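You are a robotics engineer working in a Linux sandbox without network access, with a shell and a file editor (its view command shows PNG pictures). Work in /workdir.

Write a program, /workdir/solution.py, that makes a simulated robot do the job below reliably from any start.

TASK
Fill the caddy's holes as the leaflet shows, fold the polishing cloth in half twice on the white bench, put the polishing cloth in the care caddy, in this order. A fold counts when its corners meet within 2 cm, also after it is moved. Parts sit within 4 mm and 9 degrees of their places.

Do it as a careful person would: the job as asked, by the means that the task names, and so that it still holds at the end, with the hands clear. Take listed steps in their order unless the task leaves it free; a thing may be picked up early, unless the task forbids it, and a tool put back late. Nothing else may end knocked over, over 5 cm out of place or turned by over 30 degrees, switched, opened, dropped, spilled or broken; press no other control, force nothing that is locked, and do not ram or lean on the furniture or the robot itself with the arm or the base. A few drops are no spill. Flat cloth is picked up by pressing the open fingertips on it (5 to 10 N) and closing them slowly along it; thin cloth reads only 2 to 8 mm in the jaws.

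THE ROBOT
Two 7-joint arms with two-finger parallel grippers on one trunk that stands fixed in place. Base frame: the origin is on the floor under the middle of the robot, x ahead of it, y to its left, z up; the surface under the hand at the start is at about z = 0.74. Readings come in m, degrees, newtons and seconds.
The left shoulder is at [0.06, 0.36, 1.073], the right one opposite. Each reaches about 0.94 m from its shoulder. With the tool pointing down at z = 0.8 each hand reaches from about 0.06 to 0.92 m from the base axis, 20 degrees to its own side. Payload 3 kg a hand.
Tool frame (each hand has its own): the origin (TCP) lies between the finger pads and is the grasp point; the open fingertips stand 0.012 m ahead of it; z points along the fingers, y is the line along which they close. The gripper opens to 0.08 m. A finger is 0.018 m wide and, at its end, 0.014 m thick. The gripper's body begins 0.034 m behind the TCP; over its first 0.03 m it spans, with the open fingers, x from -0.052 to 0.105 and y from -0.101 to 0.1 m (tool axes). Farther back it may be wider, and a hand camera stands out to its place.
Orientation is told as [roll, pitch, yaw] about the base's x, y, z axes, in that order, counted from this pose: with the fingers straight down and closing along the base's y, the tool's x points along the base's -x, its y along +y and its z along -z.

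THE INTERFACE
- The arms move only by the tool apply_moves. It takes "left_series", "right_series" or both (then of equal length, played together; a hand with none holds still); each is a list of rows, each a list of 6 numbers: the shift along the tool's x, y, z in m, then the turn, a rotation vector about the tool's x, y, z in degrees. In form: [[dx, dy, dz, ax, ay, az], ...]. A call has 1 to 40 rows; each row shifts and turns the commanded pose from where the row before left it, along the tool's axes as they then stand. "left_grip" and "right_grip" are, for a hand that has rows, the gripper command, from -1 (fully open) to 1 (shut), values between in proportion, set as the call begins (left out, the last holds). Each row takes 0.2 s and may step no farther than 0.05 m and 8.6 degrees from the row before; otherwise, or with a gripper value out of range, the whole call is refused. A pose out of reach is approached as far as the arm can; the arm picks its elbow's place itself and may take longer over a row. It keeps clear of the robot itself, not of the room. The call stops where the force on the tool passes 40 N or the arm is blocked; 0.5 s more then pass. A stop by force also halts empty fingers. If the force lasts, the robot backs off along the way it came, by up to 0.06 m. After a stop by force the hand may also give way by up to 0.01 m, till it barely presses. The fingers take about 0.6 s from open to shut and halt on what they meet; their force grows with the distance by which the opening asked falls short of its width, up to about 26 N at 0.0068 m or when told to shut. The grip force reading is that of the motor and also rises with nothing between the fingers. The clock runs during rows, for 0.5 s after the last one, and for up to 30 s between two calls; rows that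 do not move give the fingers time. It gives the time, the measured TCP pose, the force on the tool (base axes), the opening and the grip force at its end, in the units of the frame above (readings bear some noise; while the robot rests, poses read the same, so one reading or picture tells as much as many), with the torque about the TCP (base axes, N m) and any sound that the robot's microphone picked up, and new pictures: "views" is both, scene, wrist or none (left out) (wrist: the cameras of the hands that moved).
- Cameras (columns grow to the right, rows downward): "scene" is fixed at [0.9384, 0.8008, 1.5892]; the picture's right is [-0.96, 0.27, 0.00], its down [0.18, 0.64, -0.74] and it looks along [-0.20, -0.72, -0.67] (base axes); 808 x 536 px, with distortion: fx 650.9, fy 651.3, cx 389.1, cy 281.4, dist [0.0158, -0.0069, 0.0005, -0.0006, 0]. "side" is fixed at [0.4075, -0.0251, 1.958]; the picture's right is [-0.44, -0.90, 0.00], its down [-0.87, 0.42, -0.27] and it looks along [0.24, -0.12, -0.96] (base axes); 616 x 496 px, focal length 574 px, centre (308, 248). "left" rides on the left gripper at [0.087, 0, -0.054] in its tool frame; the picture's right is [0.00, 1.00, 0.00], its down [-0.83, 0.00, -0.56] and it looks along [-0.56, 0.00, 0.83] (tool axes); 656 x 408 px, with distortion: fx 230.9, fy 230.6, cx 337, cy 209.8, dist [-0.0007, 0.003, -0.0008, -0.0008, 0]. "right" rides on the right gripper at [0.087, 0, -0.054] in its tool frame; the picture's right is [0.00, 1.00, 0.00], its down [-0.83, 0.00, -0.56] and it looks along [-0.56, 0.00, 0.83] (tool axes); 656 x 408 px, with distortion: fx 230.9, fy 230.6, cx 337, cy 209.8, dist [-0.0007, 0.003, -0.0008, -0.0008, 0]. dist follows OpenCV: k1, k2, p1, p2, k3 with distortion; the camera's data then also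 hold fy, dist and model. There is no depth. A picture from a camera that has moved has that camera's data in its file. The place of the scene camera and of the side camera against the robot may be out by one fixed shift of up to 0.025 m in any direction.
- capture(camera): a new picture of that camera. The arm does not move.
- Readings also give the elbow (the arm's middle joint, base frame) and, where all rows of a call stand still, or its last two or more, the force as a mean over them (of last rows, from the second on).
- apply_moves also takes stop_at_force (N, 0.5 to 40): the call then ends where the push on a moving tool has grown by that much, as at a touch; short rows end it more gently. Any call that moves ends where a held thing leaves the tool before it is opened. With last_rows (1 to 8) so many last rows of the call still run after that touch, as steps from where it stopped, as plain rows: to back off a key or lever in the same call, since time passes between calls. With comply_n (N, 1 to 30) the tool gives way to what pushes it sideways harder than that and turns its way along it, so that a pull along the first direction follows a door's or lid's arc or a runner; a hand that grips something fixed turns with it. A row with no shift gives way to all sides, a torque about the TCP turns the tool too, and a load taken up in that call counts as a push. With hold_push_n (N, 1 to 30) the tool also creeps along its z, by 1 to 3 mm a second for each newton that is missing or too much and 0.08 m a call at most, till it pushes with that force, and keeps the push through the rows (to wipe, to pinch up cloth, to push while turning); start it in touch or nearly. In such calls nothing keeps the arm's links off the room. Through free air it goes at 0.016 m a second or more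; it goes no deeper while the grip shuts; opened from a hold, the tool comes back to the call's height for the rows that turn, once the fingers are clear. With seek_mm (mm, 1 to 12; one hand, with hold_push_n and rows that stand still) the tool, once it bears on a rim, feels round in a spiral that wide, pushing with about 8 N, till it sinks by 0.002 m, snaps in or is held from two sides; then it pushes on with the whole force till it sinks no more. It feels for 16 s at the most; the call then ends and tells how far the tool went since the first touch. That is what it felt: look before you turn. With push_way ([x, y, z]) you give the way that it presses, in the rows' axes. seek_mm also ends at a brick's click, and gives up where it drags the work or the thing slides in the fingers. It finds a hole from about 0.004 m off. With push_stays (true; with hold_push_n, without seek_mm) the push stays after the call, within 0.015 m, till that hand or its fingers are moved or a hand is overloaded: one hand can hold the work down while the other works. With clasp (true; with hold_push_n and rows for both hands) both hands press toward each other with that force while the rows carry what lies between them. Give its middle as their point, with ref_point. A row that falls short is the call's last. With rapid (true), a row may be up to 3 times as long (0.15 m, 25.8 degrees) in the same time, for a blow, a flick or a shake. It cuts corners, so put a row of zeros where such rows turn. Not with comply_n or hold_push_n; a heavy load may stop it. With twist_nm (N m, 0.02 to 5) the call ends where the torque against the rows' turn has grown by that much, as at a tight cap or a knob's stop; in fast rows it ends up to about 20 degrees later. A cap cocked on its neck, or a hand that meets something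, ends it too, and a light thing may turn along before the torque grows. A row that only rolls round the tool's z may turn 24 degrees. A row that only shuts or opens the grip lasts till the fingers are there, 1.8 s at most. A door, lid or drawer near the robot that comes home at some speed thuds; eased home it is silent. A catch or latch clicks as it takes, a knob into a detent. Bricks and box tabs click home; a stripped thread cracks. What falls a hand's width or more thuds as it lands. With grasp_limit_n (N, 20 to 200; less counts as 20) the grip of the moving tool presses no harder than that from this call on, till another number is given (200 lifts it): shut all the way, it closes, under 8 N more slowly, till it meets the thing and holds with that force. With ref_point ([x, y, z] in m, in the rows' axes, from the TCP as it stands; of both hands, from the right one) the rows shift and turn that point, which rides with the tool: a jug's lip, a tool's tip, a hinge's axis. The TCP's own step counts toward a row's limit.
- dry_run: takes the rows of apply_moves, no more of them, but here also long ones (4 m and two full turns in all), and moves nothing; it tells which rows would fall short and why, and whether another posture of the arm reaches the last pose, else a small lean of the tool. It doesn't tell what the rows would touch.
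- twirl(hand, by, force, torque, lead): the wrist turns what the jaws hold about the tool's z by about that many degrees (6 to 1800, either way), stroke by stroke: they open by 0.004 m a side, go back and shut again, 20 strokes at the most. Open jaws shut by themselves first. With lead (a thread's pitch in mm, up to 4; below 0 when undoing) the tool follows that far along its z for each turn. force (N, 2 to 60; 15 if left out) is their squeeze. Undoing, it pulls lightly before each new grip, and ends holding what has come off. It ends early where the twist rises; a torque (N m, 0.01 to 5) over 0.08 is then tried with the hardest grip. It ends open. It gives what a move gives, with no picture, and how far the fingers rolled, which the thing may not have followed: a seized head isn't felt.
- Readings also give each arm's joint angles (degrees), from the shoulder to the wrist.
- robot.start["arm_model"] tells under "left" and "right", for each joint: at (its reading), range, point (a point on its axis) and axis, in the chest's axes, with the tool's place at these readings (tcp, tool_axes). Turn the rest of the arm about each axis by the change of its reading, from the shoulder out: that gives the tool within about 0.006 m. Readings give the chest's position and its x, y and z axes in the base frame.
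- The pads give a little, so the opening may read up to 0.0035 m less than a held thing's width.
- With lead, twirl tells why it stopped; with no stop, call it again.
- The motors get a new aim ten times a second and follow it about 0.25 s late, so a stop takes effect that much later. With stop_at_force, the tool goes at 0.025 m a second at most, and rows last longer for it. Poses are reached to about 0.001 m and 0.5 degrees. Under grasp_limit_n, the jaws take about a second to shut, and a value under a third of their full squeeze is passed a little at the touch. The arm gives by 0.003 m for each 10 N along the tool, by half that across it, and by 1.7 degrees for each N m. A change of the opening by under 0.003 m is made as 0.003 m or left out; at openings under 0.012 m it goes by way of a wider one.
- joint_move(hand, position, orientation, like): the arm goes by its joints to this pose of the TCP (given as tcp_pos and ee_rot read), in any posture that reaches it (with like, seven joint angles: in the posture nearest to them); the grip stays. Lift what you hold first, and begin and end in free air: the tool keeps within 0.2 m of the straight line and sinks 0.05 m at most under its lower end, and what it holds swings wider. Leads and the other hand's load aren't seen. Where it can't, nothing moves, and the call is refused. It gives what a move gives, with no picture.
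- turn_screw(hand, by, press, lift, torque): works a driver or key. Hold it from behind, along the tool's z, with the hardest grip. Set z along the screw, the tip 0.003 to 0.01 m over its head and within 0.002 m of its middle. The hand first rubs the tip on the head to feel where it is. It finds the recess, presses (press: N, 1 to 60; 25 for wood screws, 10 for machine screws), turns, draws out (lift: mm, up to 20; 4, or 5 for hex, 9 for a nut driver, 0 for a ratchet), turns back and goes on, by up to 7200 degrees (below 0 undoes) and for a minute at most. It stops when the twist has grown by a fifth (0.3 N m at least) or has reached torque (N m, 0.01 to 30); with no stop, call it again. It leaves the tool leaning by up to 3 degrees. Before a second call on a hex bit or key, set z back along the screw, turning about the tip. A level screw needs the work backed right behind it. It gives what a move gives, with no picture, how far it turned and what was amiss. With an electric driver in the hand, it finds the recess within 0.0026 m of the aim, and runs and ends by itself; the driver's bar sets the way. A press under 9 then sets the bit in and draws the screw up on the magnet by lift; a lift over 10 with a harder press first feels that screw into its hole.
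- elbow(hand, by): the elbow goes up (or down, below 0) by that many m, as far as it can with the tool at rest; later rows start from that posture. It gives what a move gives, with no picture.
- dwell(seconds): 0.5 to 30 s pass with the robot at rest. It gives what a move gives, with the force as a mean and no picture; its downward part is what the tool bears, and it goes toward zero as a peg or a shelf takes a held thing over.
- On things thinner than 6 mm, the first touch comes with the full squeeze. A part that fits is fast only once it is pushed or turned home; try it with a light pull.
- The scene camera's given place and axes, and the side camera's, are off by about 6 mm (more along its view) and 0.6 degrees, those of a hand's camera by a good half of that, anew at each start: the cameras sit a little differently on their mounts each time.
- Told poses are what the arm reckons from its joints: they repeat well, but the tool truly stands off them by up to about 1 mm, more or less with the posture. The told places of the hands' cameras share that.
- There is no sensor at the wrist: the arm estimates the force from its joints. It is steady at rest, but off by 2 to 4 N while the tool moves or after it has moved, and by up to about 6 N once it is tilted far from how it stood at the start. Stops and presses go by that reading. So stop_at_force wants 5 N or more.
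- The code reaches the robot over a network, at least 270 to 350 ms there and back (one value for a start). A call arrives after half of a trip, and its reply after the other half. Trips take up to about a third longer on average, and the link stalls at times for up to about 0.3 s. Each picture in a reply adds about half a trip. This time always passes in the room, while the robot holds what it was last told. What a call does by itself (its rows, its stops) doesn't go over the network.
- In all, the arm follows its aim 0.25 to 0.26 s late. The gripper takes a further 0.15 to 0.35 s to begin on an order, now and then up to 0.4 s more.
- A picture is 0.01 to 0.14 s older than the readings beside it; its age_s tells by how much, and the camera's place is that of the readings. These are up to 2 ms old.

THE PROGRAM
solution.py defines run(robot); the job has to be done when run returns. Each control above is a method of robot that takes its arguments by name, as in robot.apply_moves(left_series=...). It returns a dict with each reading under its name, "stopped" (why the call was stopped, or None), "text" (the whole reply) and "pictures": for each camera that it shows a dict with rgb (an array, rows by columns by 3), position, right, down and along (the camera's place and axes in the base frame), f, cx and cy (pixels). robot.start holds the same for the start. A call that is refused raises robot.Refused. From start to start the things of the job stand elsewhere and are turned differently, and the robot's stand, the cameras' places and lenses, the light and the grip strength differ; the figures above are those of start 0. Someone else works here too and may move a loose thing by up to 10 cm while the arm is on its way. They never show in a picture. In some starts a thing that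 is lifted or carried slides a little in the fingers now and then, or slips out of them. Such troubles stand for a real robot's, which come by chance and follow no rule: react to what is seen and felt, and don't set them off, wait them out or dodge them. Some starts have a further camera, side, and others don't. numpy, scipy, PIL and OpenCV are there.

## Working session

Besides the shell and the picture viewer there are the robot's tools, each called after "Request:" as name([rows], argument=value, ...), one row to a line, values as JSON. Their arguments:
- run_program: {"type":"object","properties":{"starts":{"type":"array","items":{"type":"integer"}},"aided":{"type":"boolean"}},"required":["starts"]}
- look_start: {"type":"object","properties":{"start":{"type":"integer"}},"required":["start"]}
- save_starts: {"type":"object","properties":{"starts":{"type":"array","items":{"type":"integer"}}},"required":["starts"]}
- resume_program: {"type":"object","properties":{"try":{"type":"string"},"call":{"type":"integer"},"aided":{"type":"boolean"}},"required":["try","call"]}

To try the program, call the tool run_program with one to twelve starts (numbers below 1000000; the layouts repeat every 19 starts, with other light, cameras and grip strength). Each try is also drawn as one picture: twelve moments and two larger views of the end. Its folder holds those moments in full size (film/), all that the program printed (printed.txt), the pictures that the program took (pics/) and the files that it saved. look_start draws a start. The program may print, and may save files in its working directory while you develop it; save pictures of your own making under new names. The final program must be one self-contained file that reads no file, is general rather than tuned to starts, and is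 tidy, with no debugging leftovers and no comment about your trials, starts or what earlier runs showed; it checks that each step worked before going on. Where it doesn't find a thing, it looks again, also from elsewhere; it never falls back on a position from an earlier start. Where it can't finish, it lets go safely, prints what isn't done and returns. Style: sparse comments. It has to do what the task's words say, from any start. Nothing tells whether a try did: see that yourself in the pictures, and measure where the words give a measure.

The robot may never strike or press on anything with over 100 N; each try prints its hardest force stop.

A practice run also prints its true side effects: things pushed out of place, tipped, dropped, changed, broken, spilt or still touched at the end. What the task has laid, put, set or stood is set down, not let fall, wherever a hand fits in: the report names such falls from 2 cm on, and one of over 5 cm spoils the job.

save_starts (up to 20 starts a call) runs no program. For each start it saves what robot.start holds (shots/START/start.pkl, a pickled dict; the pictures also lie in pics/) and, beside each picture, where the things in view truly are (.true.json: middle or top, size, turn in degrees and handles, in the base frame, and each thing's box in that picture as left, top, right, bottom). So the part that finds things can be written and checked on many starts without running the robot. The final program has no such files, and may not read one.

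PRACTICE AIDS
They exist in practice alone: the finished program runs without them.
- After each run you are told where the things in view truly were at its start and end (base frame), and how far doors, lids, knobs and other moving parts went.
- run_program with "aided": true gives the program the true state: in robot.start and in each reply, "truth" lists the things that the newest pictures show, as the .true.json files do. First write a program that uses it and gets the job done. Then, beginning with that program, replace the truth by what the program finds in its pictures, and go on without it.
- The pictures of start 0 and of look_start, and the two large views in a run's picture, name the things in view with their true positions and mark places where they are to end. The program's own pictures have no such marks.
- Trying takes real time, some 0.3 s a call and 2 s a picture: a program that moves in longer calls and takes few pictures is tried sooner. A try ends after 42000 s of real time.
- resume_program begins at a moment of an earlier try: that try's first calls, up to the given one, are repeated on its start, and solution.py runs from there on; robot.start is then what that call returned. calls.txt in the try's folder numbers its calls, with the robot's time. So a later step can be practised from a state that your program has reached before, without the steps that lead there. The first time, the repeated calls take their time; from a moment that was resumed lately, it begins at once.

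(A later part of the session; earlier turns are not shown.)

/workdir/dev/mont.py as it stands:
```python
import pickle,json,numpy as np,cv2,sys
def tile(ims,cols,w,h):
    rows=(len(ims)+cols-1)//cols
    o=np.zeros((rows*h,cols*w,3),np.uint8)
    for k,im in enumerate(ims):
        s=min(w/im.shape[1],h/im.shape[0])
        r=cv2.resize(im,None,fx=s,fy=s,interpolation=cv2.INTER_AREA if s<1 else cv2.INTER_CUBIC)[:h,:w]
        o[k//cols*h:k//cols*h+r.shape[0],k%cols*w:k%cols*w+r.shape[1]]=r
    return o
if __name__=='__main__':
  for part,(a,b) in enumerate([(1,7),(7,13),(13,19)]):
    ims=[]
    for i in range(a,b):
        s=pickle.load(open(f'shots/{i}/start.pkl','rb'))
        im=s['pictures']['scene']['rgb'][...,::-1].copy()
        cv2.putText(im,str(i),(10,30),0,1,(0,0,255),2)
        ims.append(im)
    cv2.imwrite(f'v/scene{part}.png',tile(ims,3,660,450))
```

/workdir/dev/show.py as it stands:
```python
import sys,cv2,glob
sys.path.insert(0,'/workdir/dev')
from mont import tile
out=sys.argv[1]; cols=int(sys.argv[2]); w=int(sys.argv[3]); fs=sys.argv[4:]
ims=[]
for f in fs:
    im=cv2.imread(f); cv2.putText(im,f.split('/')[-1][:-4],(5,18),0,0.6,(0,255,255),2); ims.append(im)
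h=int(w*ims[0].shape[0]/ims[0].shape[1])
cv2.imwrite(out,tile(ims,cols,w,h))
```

View /workdir/v/a.png

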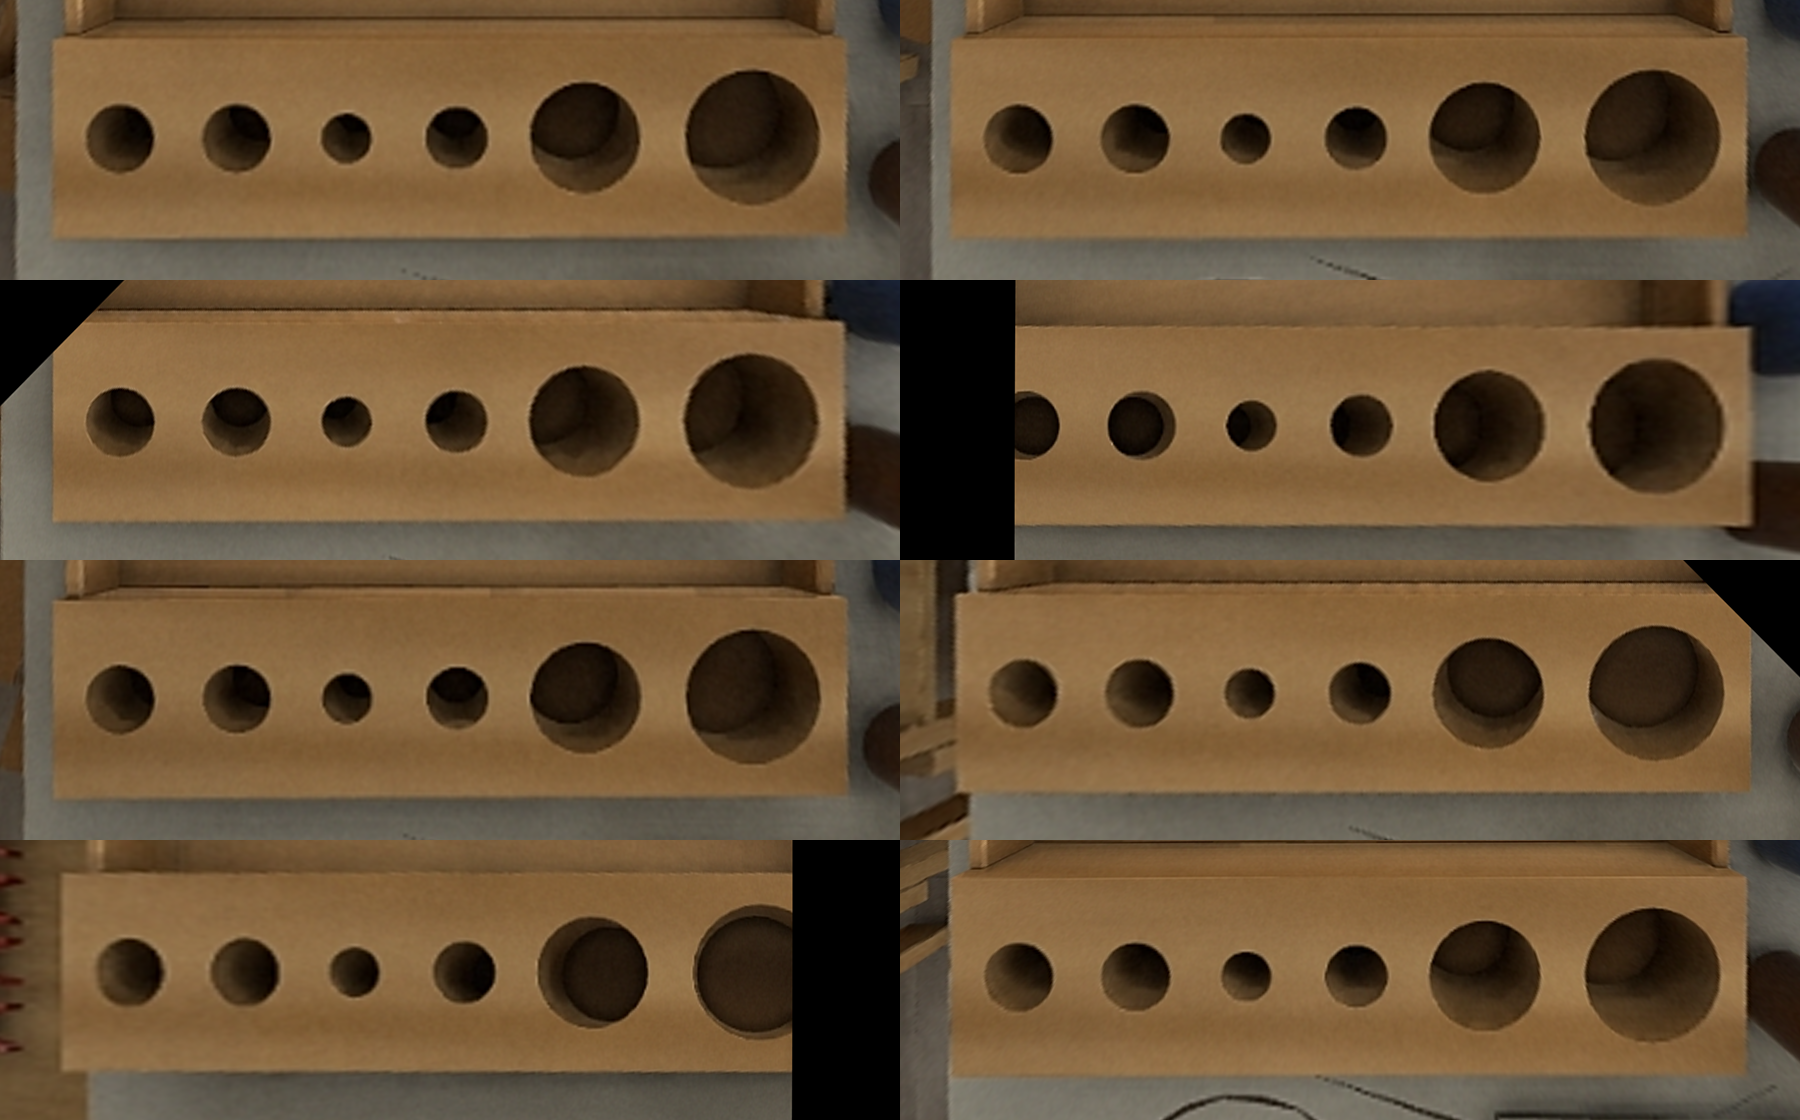

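```bash
cd /workdir; cat > dev/base.py <<'E'
import numpy as np, pickle, os, time
from scipy.spatial.transform import Rotation as Rot
np.set_printoptions(precision=4,suppress=True,linewidth=200)
R0=np.diag([-1.,1,-1])
def ori(yaw=0,lean=0,roll=0):
    return Rot.from_euler('xyz',[roll,-lean,yaw],degrees=True).as_matrix()@R0
class B:
    def __init__(s,robot):
        s.robot=robot; s.r=robot.start; s.log=[]; s.T={}; s.see(robot.start)
    def see(s,r):
        for t in r.get('truth',[]):
            if 'top' not in t: s.T[t['name']]=t
    def pose(s,h):
        r=s.r; return np.array(r[h+'_tcp_pos']),Rot.from_euler('xyz',r[h+'_ee_rot'],degrees=True).as_matrix()@R0
    def path(s,h,ps):
        p0,Ra=s.pose(h); out=[]
        for p,R in ps:
            out.append(list(Ra.T@(p-p0))+list(Rot.from_matrix(Ra.T@R).as_rotvec(degrees=True))); p0,Ra=p,R
        return out
    def call(s,tag='',**k):
        t=time.time(); r=s.robot.apply_moves(**k); s.r=r; s.see(r); s.log.append(r)
        for h in('left','right'):
            if h+'_series' in k: print(tag,h[0],r[h+'_tcp_pos'],r[h+'_ee_rot'],'F',r[h+'_contact_force'],'w',r[h+'_grip_width'],r['clock'],r['stopped'] or '',round(time.time()-t))
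        return r
    def go(s,goals,step=0.04,ang=8,tag='',**k):
        n=1;d={}
        for h,(p,R) in goals.items():
            p0,Ra=s.pose(h); rv=Rot.from_matrix(Ra.T@R).as_rotvec(); p=np.array(p,float); d[h]=(p0,Ra,p,rv)
            n=max(n,int(np.ceil(max(np.linalg.norm(p-p0)/step,np.degrees(np.linalg.norm(rv))/ang))))
        for h,(p0,Ra,p,rv) in d.items():
            k[h+'_series']=s.path(h,[(p0+(p-p0)*i/n,Ra@Rot.from_rotvec(rv*i/n).as_matrix()) for i in range(1,n+1)])
        return s.call(tag,**k)
    def still(s,hs,n,tag='',grip=None,**k):
        for h in hs:
            k[h+'_series']=[[0]*6]*n
            if grip is not None: k[h+'_grip']=1-grip/0.04
        return s.call(tag,**k)
    def corners(s):
        return np.array(s.T['polishing cloth']['own_corners'])
E
cat > dev/e2.py <<'E'
def run(robot):
    b=B(robot); C=b.corners(); print(C)
    cen=C.mean(0)
    for idx,w,ins,diag in [(0,0.04,0.025,0),(3,0.025,0.018,1)]:
        c=C[idx]; u=C[(idx+1)%4]-c; v=C[(idx-1)%4]-c; u/=np.linalg.norm(u); v/=np.linalg.norm(v)
        p=c+(u+v)*ins
        R=ori(-5 if not diag else 40)
        b.go({'left':([p[0],p[1],0.80],R)},left_grip=1-w/0.04)
        b.go({'left':([p[0],p[1],0.758],R)},views='wrist')
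        b.go({'left':([p[0],p[1],0.745],R)},stop_at_force=5,step=0.003,tag='touch')
        r=b.still(['left'],5,hold_push_n=7,tag='push',views='wrist'); print(r['text'][:600])
        b.still(['left'],4,grip=w/2,hold_push_n=7,tag='half',views='wrist')
        b.still(['left'],6,grip=0,hold_push_n=7,tag='shut',views='wrist')
        print(b.corners())
        q,_=b.pose('left')
        b.go({'left':(q+[0,0,0.06]+(u+v)*0.01,R)},step=0.015,tag='lift',views='both')
        print(b.corners())
        b.go({'left':(q+[0,0,0.004],R)},step=0.015,tag='down')
        b.still(['left'],3,grip=w)
        b.go({'left':(q+[0,0,0.08],R)},step=0.02,tag='off',views='wrist')
        print(b.corners())
E
cat dev/base.py dev/e2.py > solution.py
```

```text
(no output)
```

Request:
run_program(starts=[1], aided=true)

```text
start 1: the program ran to its end; ended at 46 s after 20 calls; force stops 0; side effects: none; picture: runs/003_start1/film.png
truly, at the start (base frame, m): care caddy middle [0.578, -0.296, 0.758], turned -93.0 degrees; polish bottle middle [0.764, -0.227, 0.798], turned 81.0 degrees; oil bottle middle [0.773, -0.066, 0.791], turned -161.0 degrees; yellow wax crayon middle [0.415, -0.097, 0.776], turned 7.0 degrees; touch-up marker middle [0.584, -0.1, 0.794], turned -78.0 degrees; red wax crayon middle [0.666, -0.023, 0.776], turned 59.0 degrees; stencil brush middle [0.666, -0.082, 0.797], turned -78.0 degrees; polishing cloth middle [0.609, 0.206, 0.74], its own corners [[0.468, 0.377, 0.741], [0.439, 0.076, 0.741], [0.741, 0.042, 0.741], [0.769, 0.342, 0.741]], 100% lying open; white bench top [0.71, -0.015, 0.74], turned -90.0 degrees; care caddy top [0.548, -0.294, 0.746], turned -93.0 degrees; marker holder middle [0.604, -0.096, 0.75], turned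 -78.0 degrees; care kit leaflet middle [0.934, -0.02, 0.873], turned -94.0 degrees
truly, at the end (base frame, m): care caddy middle [0.578, -0.296, 0.758], turned -93.0 degrees; polish bottle middle [0.764, -0.227, 0.798], turned 81.0 degrees; oil bottle middle [0.773, -0.066, 0.791], turned -161.0 degrees; yellow wax crayon middle [0.415, -0.097, 0.776], turned 7.0 degrees; touch-up marker middle [0.584, -0.1, 0.794], turned -78.0 degrees; red wax crayon middle [0.666, -0.023, 0.776], turned 59.0 degrees; stencil brush middle [0.666, -0.082, 0.797], turned -78.0 degrees; polishing cloth middle [0.606, 0.221, 0.741], its own corners [[0.471, 0.387, 0.741], [0.435, 0.096, 0.741], [0.737, 0.059, 0.741], [0.765, 0.352, 0.741]], 100% lying open; white bench top [0.71, -0.015, 0.74], turned -90.0 degrees; care caddy top [0.548, -0.294, 0.746], turned -93.0 degrees; leg foot middle [0.75, 0.62, 0.773], turned -90.0 degrees; leg foot middle [0.84, 0.62, 0.773], turned -90.0 degrees; marker holder middle [0.604, -0.096, 0.75], turned -78.0 degrees; foot holder middle [0.795, 0.665, 0.751], turned -90.0 degrees; leg foot middle [0.75, 0.71, 0.773], turned -90.0 degrees; care kit leaflet middle [0.934, -0.02, 0.873], turned -94.0 degrees
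9] w 0.0016 13.6  26
[[0.472 0.36  0.744]
 [0.427 0.095 0.741]
 [0.728 0.048 0.741]
 [0.762 0.349 0.741]]
lift l [0.4991, 0.3385, 0.8116] [0.1, 0.3, -5.0] F [-0.6, -0.5, -2.1] w 0.0016 15.7  27
[[0.476 0.351 0.806]
 [0.428 0.1   0.741]
 [0.728 0.05  0.741]
 [0.758 0.351 0.741]]
down l [0.4919, 0.3493, 0.757] [-0.1, -0.3, -5.0] F [-1.2, -0.7, 1.2] w 0.0016 17.6  22
 l [0.4919, 0.3492, 0.7568] [-0.1, -0.3, -5.0] F [-1.4, -0.7, 0.6] w 0.0394 19.6  17
off l [0.4916, 0.3494, 0.8329] [0.0, 0.3, -5.0] F [-0.9, 0.2, -2.0] w 0.0394 21.3  10
[[0.465 0.377 0.743]
 [0.427 0.096 0.741]
 [0.728 0.05  0.741]
 [0.76  0.351 0.741]]
 l [0.7499, 0.3256, 0.8011] [-0.1, 0.1, 39.8] F [-1.4, -0.5, 0.3] w 0.0246 23.9  8
 l [0.7491, 0.326, 0.7578] [-0.1, 0.1, 39.8] F [-0.6, -0.4, 0.4] w 0.0246 25.1  6
touch l [0.7503, 0.3266, 0.7538] [0.0, 0.1, 40.3] F [-1.2, -0.4, 0.4] w 0.0246 27.0 stopped in row 4 (left hand): the force on the tool changed by as much as was asked; the commanded pose now lies on the row's line, as far along as the tool got 13
push l [0.7505, 0.3263, 0.7535] [0.0, 0.0, 40.3] F [-2.6, 0.8, 6.8] w 0.0246 28.8  21
clock: 28.8
left_tcp_pos: [0.7505, 0.3263, 0.7535]
left_ee_rot: [0.0, 0.0, 40.3]
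left_contact_force: [-2.6, 0.8, 6.8]
left_mean force: [-2.24, 0.7, 6.08]
left_moment: [0.19, -0.13, 0.12]
left_grip_width: 0.0246
left_grip_force: 0.3
left_joint angles: [8.1, 51.4, -6.0, 89.8, 7.5, 39.2, 38.7]
left_elbow: [0.356, 0.327, 1.2059]
right_tcp_pos: [0.5298, -0.2704, 1.0122]
right_ee_rot: [0.0, 0.0, -0.1]
right_contact_force: [-0.1, 2.4, 3.3]
right_mean force: [-0.17, 2.46, 3.26]
right_moment: [-0.25, -0.05, 0.13]
right_grip_width: 0.08
right_grip_force: 0.1
right_joint angles: [5.2, -7.6, 5.5, 136.6, 1
half l [0.7508, 0.3267, 0.7536] [-0.1, -0.3, 40.3] F [-0.2, -0.5, 7.4] w 0.0113 31.2  25
shut l [0.7509, 0.3267, 0.7537] [-0.2, -0.4, 40.3] F [-1.9, 0.7, 7.1] w 0.0008 38.2  54
[[0.471 0.387 0.741]
 [0.435 0.096 0.741]
 [0.737 0.059 0.741]
 [0.765 0.347 0.741]]
lift l [0.7387, 0.3175, 0.8091] [0.4, 0.1, 39.8] F [-1.1, -0.3, -1.4] w 0.0004 40.2  12
[[0.471 0.387 0.741]
 [0.435 0.096 0.741]
 [0.737 0.059 0.741]
 [0.765 0.352 0.741]]
down l [0.7513, 0.3259, 0.7588] [-0.1, 0.1, 39.8] F [0.3, -0.1, 1.3] w 0.0004 42.2  7
 l [0.7512, 0.3261, 0.7587] [-0.1, 0.1, 40.3] F [-0.2, -0.4, -0.1] w 0.0254 44.0  6
off l [0.7509, 0.3269, 0.8337] [-0.2, 0.1, 39.8] F [-0.8, -1.5, -1.6] w 0.0254 45.7  5
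[[0.471 0.387 0.741]
 [0.435 0.096 0.741]
 [0.737 0.059 0.741]
 [0.765 0.352 0.741]]
```

```bash
cd /workdir; grep -E "^(touch|push|half|shut| l|\[\[)" runs/003_start1/printed.txt | head -9 | cut -c1-130; ls runs/003_start1/pics/*left.png; python3 dev/show.py v/a.png 3 656 $(ls runs/003_start1/pics/*left.png | tail -n +2)
```

```text
[[0.468 0.377 0.741]
 l [0.49, 0.3489, 0.8003] [0.1, -0.3, -5.2] F [-0.3, 0.2, -1.7] w 0.0402 2.5  6
 l [0.4903, 0.3495, 0.7577] [-0.2, 0.2, -5.1] F [-0.6, -0.4, 0.5] w 0.0402 3.8  5
touch l [0.4911, 0.3497, 0.7538] [-0.1, 0.2, -4.6] F [-0.8, -0.2, 0.9] w 0.0402 5.5 stopped in row 4 (left hand): the force on the
push l [0.4913, 0.3495, 0.7536] [-0.1, 0.1, -4.6] F [0.0, 0.6, 5.0] w 0.0402 7.6  17
half l [0.4915, 0.3497, 0.7535] [-0.2, 0.1, -4.5] F [-1.1, -0.5, 6.1] w 0.0199 11.0  26
shut l [0.4913, 0.3495, 0.7535] [0.1, 0.0, -4.6] F [-1.2, 0.3, 9.9] w 0.0016 13.6  26
[[0.472 0.36  0.744]
[[0.476 0.351 0.806]
runs/003_start1/pics/000_left.png
runs/003_start1/pics/002_left.png
runs/003_start1/pics/005_left.png
runs/003_start1/pics/006_left.png
runs/003_start1/pics/008_left.png
runs/003_start1/pics/009_left.png
runs/003_start1/pics/012_left.png
runs/003_start1/pics/015_left.png
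runs/003_start1/pics/018_left.png
runs/003_start1/pics/019_left.png
runs/003_start1/pics/020_left.png
runs/003_start1/pics/022_left.png
runs/003_start1/pics/025_left.png
```

View /workdir/v/a.png

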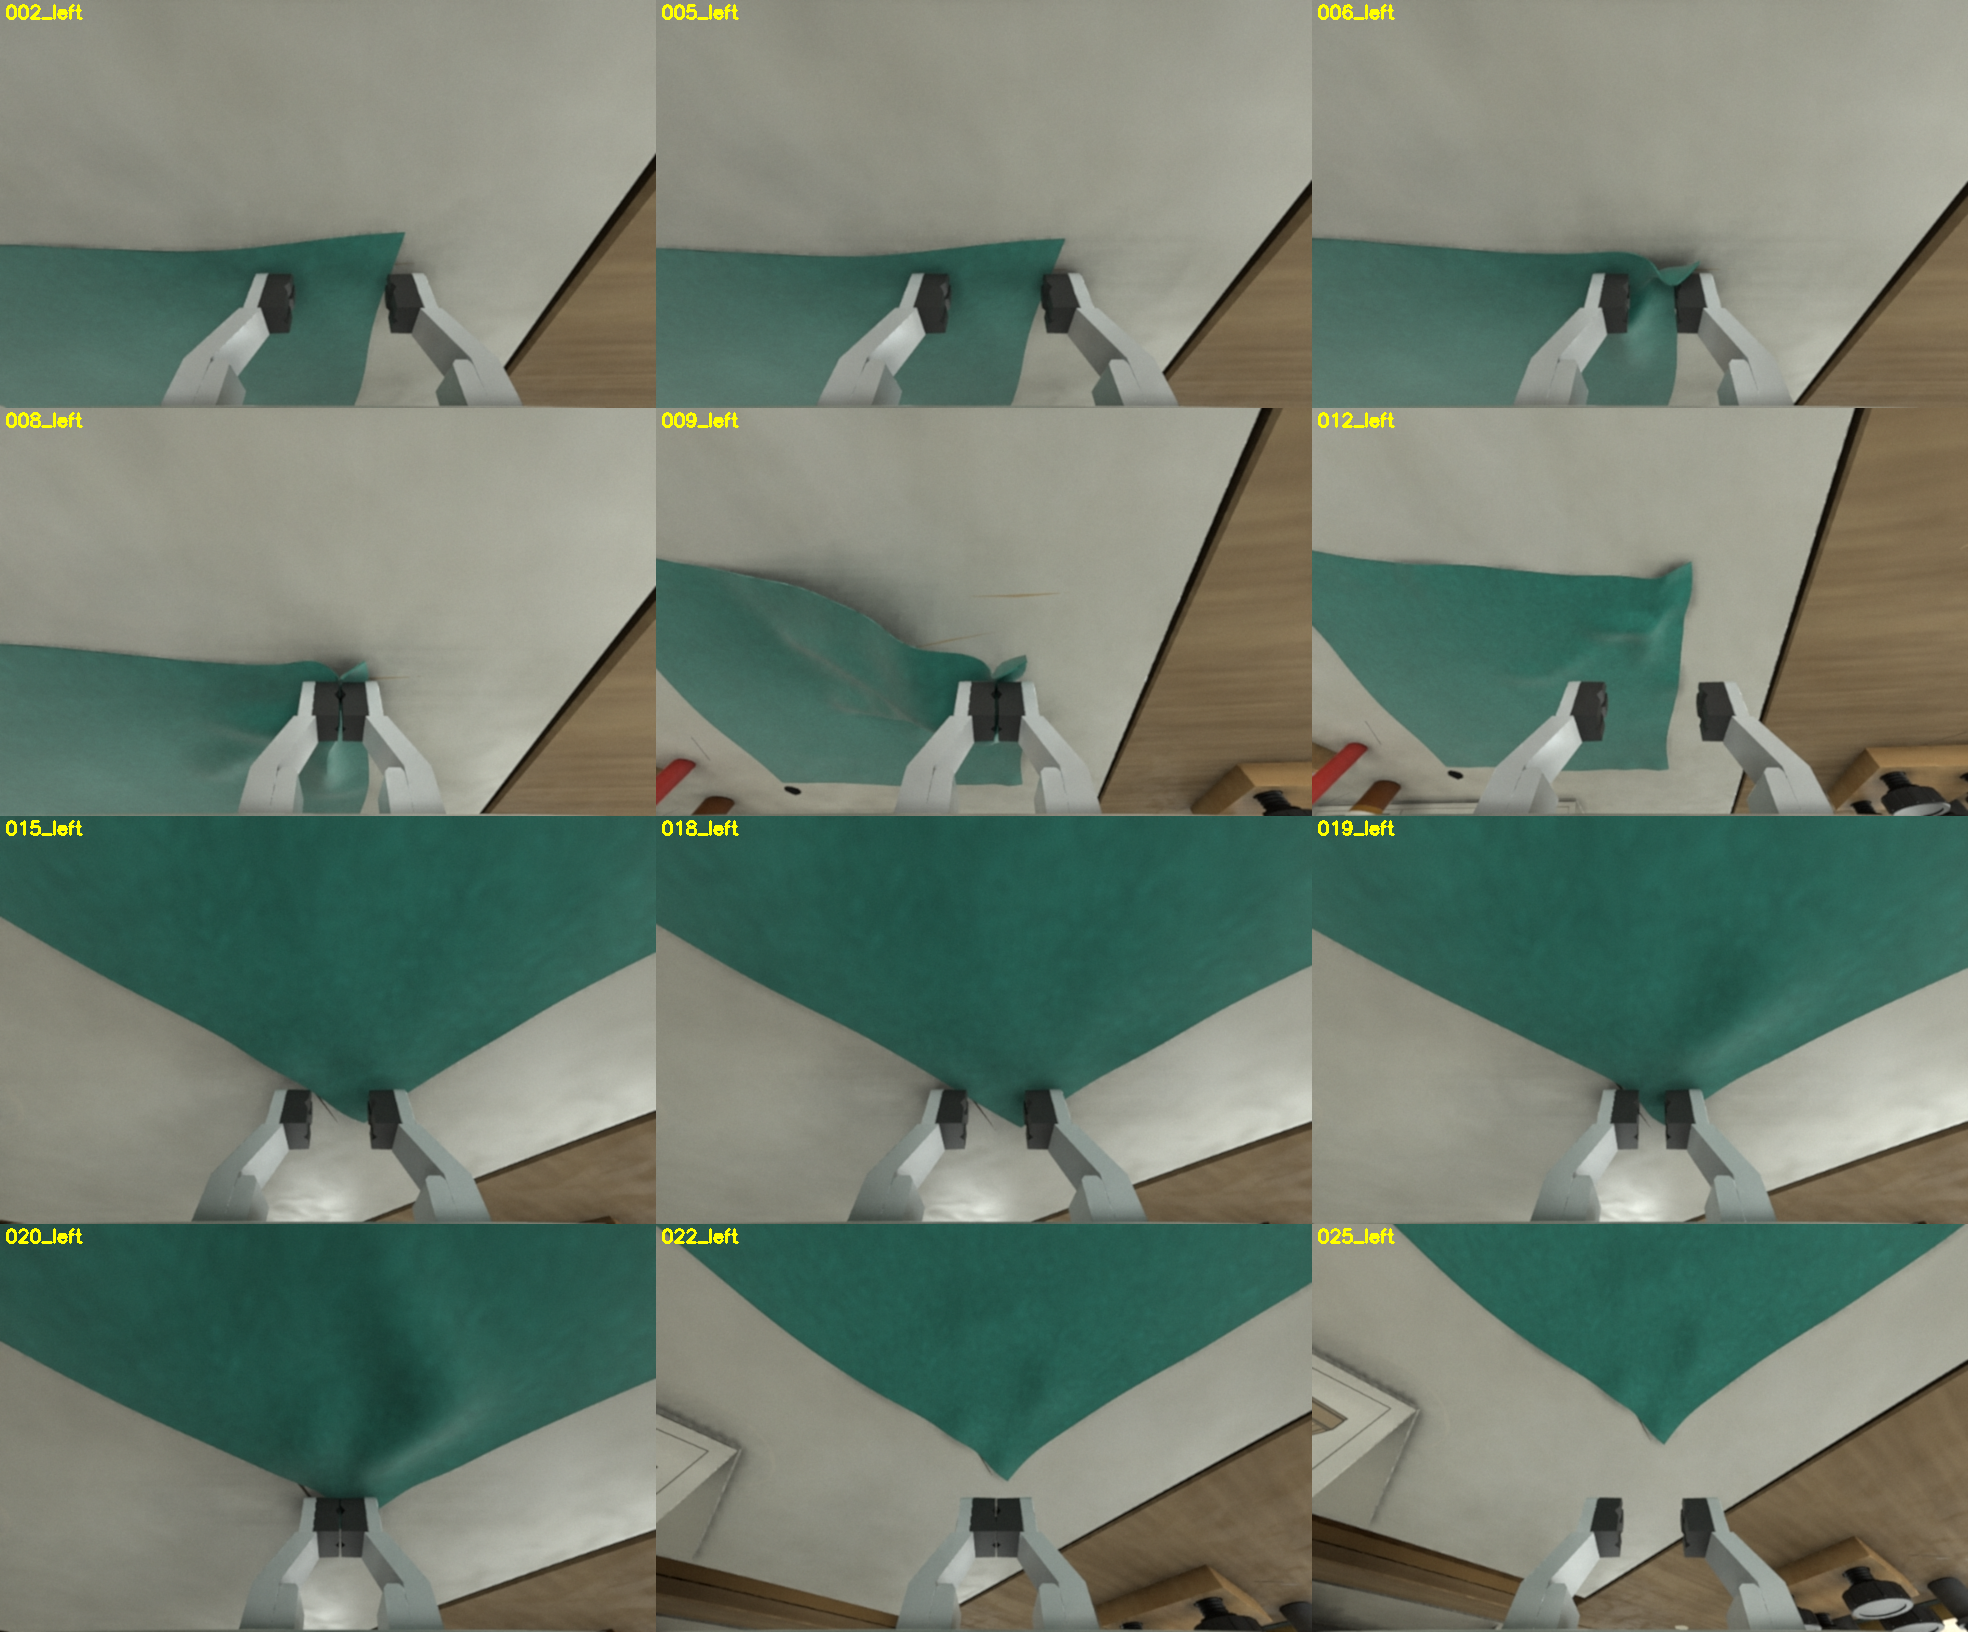

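```bash
cd /workdir; cat >> dev/base.py <<'E'
def unit(v): return np.asarray(v,float)/np.linalg.norm(v)
def yaw_closing(d,near=0):
    a=np.degrees(np.arctan2(d[1],d[0]))-90
    return (a-near+90)%180-90+near
def pinch(b,goals,w,F=7,slow=True):
    hs=list(goals)
    b.go({h:([p[0],p[1],0.79],R) for h,(p,R) in goals.items()},**{h+'_grip':1-w/0.04 for h in hs})
    b.go({h:([p[0],p[1],0.7545],R) for h,(p,R) in goals.items()},step=0.02)
    b.still(hs,3,hold_push_n=F,tag='push')
    if slow: b.still(hs,4,grip=0,hold_push_n=F,grasp_limit_n=30,tag='shut',views='wrist')
    else: b.still(hs,4,grip=0,hold_push_n=F,tag='shut',views='wrist')
def report(b):
    C=b.corners(); print(np.round(C*1000).astype(int).tolist(),' d01 %.0f d12 %.0f d23 %.0f d30 %.0f d02 %.0f d13 %.0f'%tuple(1000*np.linalg.norm(C[i]-C[j]) for i,j in[(0,1),(1,2),(2,3),(3,0),(0,2),(1,3)]))
E
cat > dev/e3.py <<'E'
def run(robot):
    b=B(robot); C=b.corners(); report(b)
    A=(C[0]+C[3])/2; Z=(C[1]+C[2])/2; d=unit(Z-A)
    R=ori(yaw_closing(d))
    p=A+d*0.028
    pinch(b,{'left':(p,R)},0.04); report(b)
    q,_=b.pose('left'); C=b.corners(); Z=(C[1]+C[2])/2
    e=Z-d*0.015; e[2]=0.762
    ps=[]
    for t in np.linspace(0,np.pi,19)[1:]:
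        x=q+(e-q)*(1-np.cos(t))/2; x[2]+=0.115*np.sin(t); ps.append((x,R))
    for a,c in [(0,9),(9,14),(14,18)]:
        b.call('arc',left_series=b.path('left',ps[a:c]),views='both'); report(b)
    b.still(['left'],2,grip=0.03,views='wrist'); report(b)
    b.go({'left':(e+[0,0,0.08],R)},step=0.02,views='both'); report(b)
    b.go({'left':(e+[0.0,0.07,0.2],R)},views='both'); report(b)
E
cat dev/base.py dev/e3.py > solution.py
```

```text
(no output)
```

Request:
run_program(starts=[1], aided=true)

```text
start 1: the program ran to its end; ended at 22 s after 10 calls; force stops 0; side effects: none; picture: runs/004_start1/film.png
truly, at the start (base frame, m): care caddy middle [0.578, -0.296, 0.758], turned -93.0 degrees; polish bottle middle [0.764, -0.227, 0.798], turned 81.0 degrees; oil bottle middle [0.773, -0.066, 0.791], turned -161.0 degrees; yellow wax crayon middle [0.415, -0.097, 0.776], turned 7.0 degrees; touch-up marker middle [0.584, -0.1, 0.794], turned -78.0 degrees; red wax crayon middle [0.666, -0.023, 0.776], turned 59.0 degrees; stencil brush middle [0.666, -0.082, 0.797], turned -78.0 degrees; polishing cloth middle [0.609, 0.206, 0.74], its own corners [[0.468, 0.377, 0.741], [0.439, 0.076, 0.741], [0.741, 0.042, 0.741], [0.769, 0.342, 0.741]], 100% lying open; white bench top [0.71, -0.015, 0.74], turned -90.0 degrees; care caddy top [0.548, -0.294, 0.746], turned -93.0 degrees; marker holder middle [0.604, -0.096, 0.75], turned -78.0 degrees; care kit leaflet middle [0.934, -0.02, 0.873], turned -94.0 degrees
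truly, at the end (base frame, m): care caddy middle [0.578, -0.296, 0.758], turned -93.0 degrees; polish bottle middle [0.764, -0.227, 0.798], turned 81.0 degrees; oil bottle middle [0.773, -0.066, 0.791], turned -161.0 degrees; yellow wax crayon middle [0.415, -0.097, 0.776], turned 7.0 degrees; touch-up marker middle [0.584, -0.1, 0.794], turned -78.0 degrees; red wax crayon middle [0.666, -0.023, 0.776], turned 59.0 degrees; stencil brush middle [0.666, -0.082, 0.797], turned -78.0 degrees; polishing cloth middle [0.607, 0.146, 0.747], its own corners [[0.541, 0.184, 0.751], [0.444, 0.121, 0.741], [0.738, 0.055, 0.741], [0.619, 0.211, 0.756]], 45% lying open; white bench top [0.71, -0.015, 0.74], turned -90.0 degrees; care caddy top [0.548, -0.294, 0.746], turned -93.0 degrees; marker holder middle [0.604, -0.096, 0.75], turned -78.0 degrees; care kit leaflet middle [0.934, -0.02, 0.873], turned -94.0 degrees
[[468, 377, 741], [439, 76, 741], [741, 42, 741], [769, 342, 741]]  d01 302 d12 304 d23 301 d30 303 d02 432 d13 424
 l [0.6158, 0.3308, 0.7902] [-0.1, -0.1, -5.4] F [-0.5, -1.4, 0.4] w 0.0402 2.3  6
 l [0.6154, 0.3326, 0.7542] [-0.1, -0.1, -5.3] F [-1.2, -0.2, 0.2] w 0.0402 3.6  5
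push l [0.6163, 0.3327, 0.7534] [0.0, -0.3, -5.3] F [-3.2, -0.4, 9.1] w 0.0402 5.0  12
shut l [0.6171, 0.3323, 0.7535] [0.0, -0.2, -5.4] F [-0.9, -0.2, 7.2] w 0.002 8.7  38
[[500, 397, 752], [437, 102, 741], [737, 55, 741], [762, 356, 741]]  d01 302 d12 304 d23 302 d30 265 d02 416 d13 412
arc l [0.6025, 0.2133, 0.8686] [0.1, 0.4, -5.4] F [0.0, 0.2, -0.9] w 0.002 11.5  29
[[520, 256, 775], [444, 120, 741], [738, 55, 741], [623, 231, 742]]  d01 159 d12 301 d23 210 d30 111 d02 298 d13 211
arc l [0.5911, 0.1205, 0.8345] [0.0, -0.3, -5.4] F [-0.1, 0.9, 0.2] w 0.002 13.6  25
[[537, 197, 752], [444, 120, 741], [738, 55, 741], [619, 222, 751]]  d01 121 d12 301 d23 205 d30 86 d02 246 d13 203
arc l [0.5885, 0.0935, 0.7624] [0.0, 0.1, -5.4] F [-1.7, -0.8, 0.4] w 0.002 15.7  25
[[542, 183, 752], [444, 121, 741], [738, 55, 741], [619, 211, 758]]  d01 116 d12 301 d23 197 d30 82 d02 234 d13 198
 l [0.5884, 0.0937, 0.7623] [0.0, 0.2, -5.4] F [-1.4, -0.9, -0.2] w 0.03 17.6  19
[[541, 184, 751], [444, 121, 741], [738, 55, 741], [619, 211, 757]]  d01 116 d12 301 d23 197 d30 83 d02 236 d13 197
 l [0.5874, 0.094, 0.8415] [0.0, 0.0, -5.5] F [-2.2, -0.8, -0.6] w 0.03 19.4  16
[[541, 184, 751], [444, 121, 741], [738, 55, 741], [619, 211, 756]]  d01 116 d12 301 d23 197 d30 83 d02 236 d13 197
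 l [0.5893, 0.1635, 0.9629] [-0.1, 0.0, -5.5] F [-1.2, -1.5, -1.1] w 0.03 21.4  8
[[541, 184, 751], [444, 121, 741], [738, 55, 741], [619, 211, 756]]  d01 116 d12 301 d23 197 d30 83 d02 236 d13 197
```

```bash
cd /workdir; ls runs/004_start1/pics/ | grep png | tr '\n' ' '; python3 - <<'E'
import cv2,glob,sys
sys.path.insert(0,'dev')
from mont import tile
a=[cv2.imread(f)[60:290,360:600] for f in sorted(glob.glob('runs/004_start1/pics/*scene.png'))[1:]]
b=[cv2.imread(f) for f in sorted(glob.glob('runs/004_start1/pics/*left.png'))[1:]]
cv2.imwrite('v/a.png',tile(a+b,4,480,360))
E
```

```text
000_left.png 000_right.png 000_scene.png 000_side.png 005_left.png 006_left.png 006_scene.png 007_left.png 007_scene.png 008_left.png 008_scene.png 009_left.png 010_left.png 010_scene.png 011_left.png 011_scene.png 
```

View /workdir/v/a.png

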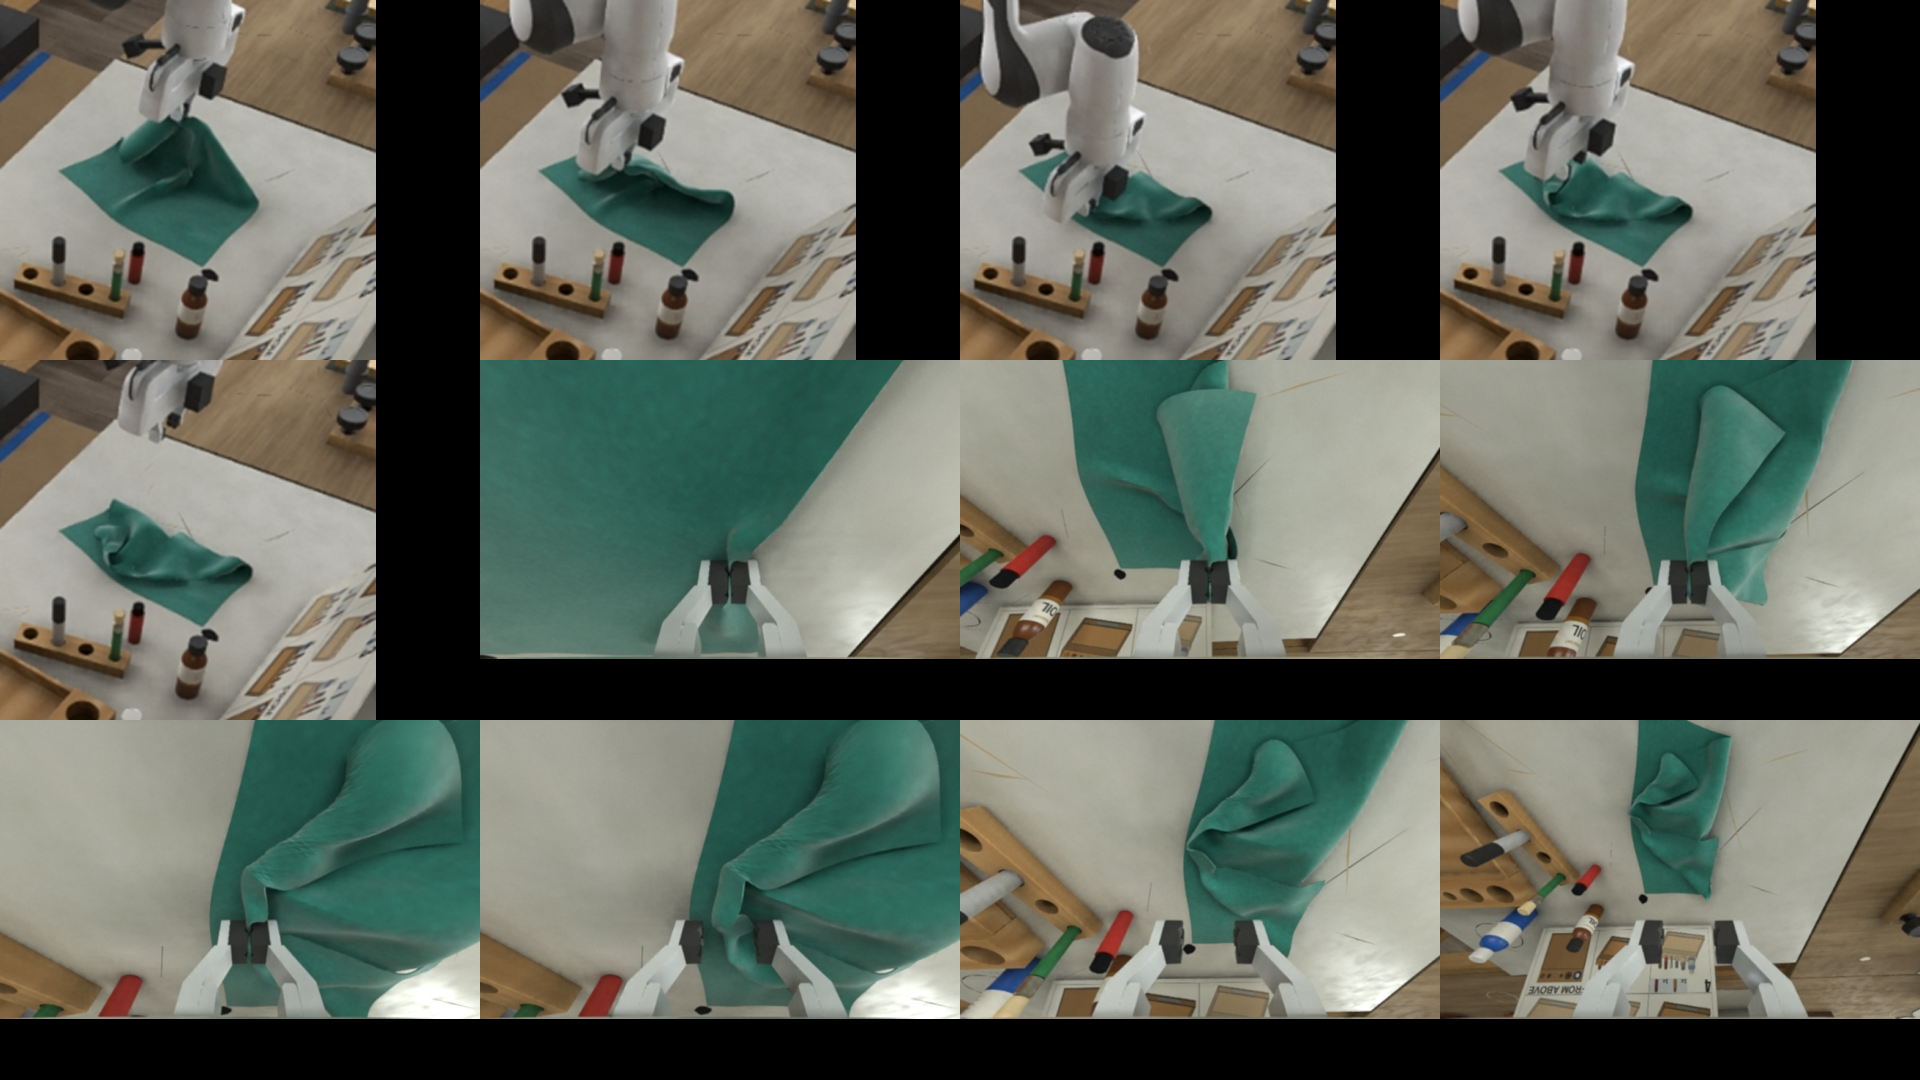

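```bash
cd /workdir; cat >> dev/base.py <<'E'
def both(b,tag,pts,**k):
    for h in pts: k[h+'_series']=b.path(h,pts[h])
    return b.call(tag,**k)
def yawx(v):
    return np.degrees(np.arctan2(-v[1],-v[0]))
E
cat > dev/e4.py <<'E'
def run(robot):
    b=B(robot); C=b.corners(); report(b)
    H=['left','right']; near={'left':0,'right':1}; far={'left':3,'right':2}
    x0=[t for t in robot.start['truth'] if t['name']=='white bench'][0]['top'][0]-0.33
    d=unit(C[3]+C[2]-C[0]-C[1]); s=unit(C[0]-C[1]); out={'left':s,'right':-s}
    R={h:ori(yawx(out[h])) for h in H}
    W={'left':0.04,'right':0.03}
    P={h:C[near[h]]-out[h]*0.02+d*(W[h]/2+0.000) for h in H}
    b.go({h:([*P[h][:2],0.9],R[h]) for h in H},**{h+'_grip':1-W[h]/0.04 for h in H})
    b.go({h:([*P[h][:2],0.7545],R[h]) for h in H},step=0.025,views='wrist')
    b.still(H,3,hold_push_n=7,tag='push')
    b.still(H,4,grip=0,hold_push_n=7,tag='shut',views='wrist'); report(b)
    Q={h:b.pose(h)[0] for h in H}
    mid=(C[2]+C[3])/2
    t=((x0+0.19)-mid[0])/d[0]
    G={h:C[far[h]]+d*(t-0.225)-out[h]*0.02 for h in H}
    for h in H: G[h][2]=0.753+0.08
    pts={h:[(Q[h]+(G[h]-Q[h])*u*[1,1,0]+np.array([0,0,0.08*min(1,2*u)]),R[h]) for u in np.linspace(0,1,11)[1:]] for h in H}
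    both(b,'drag',pts,views='both'); report(b)
    C=b.corners()
    E={h:C[far[h]]-d*0.03-out[h]*0.02 for h in H}
    way=[(-0.17,0.10),(-0.145,0.113),(-0.12,0.115),(-0.095,0.11),(-0.07,0.097),(-0.05,0.08),(-0.035,0.062)]
    pts={h:[(np.r_[(E[h]+d*u)[:2],0.753+z],R[h]) for u,z in way] for h in H}
    both(b,'arc',pts,views='both'); report(b)
    C=b.corners()
    E={h:C[far[h]]-d*0.03-out[h]*0.02 for h in H}
    way=[(-0.02,0.045),(-0.008,0.027),(0,0.012),(0,0.006)]
    pts={h:[(np.r_[(E[h]+d*u)[:2],0.753+z],R[h]) for u,z in way] for h in H}
    both(b,'land',pts,views='wrist'); report(b)
    b.still(H,2,grip=0.04,views='wrist'); report(b)
    b.go({h:(np.r_[(E[h]+d*0.06)[:2],0.753+0.008],R[h]) for h in H},step=0.015,views='wrist',tag='comb'); report(b)
    b.go({h:(np.r_[(E[h])[:2],0.9],R[h]) for h in H},views='both'); report(b)
E
cat dev/base.py dev/e4.py > solution.py
```

```text
(no output)
```

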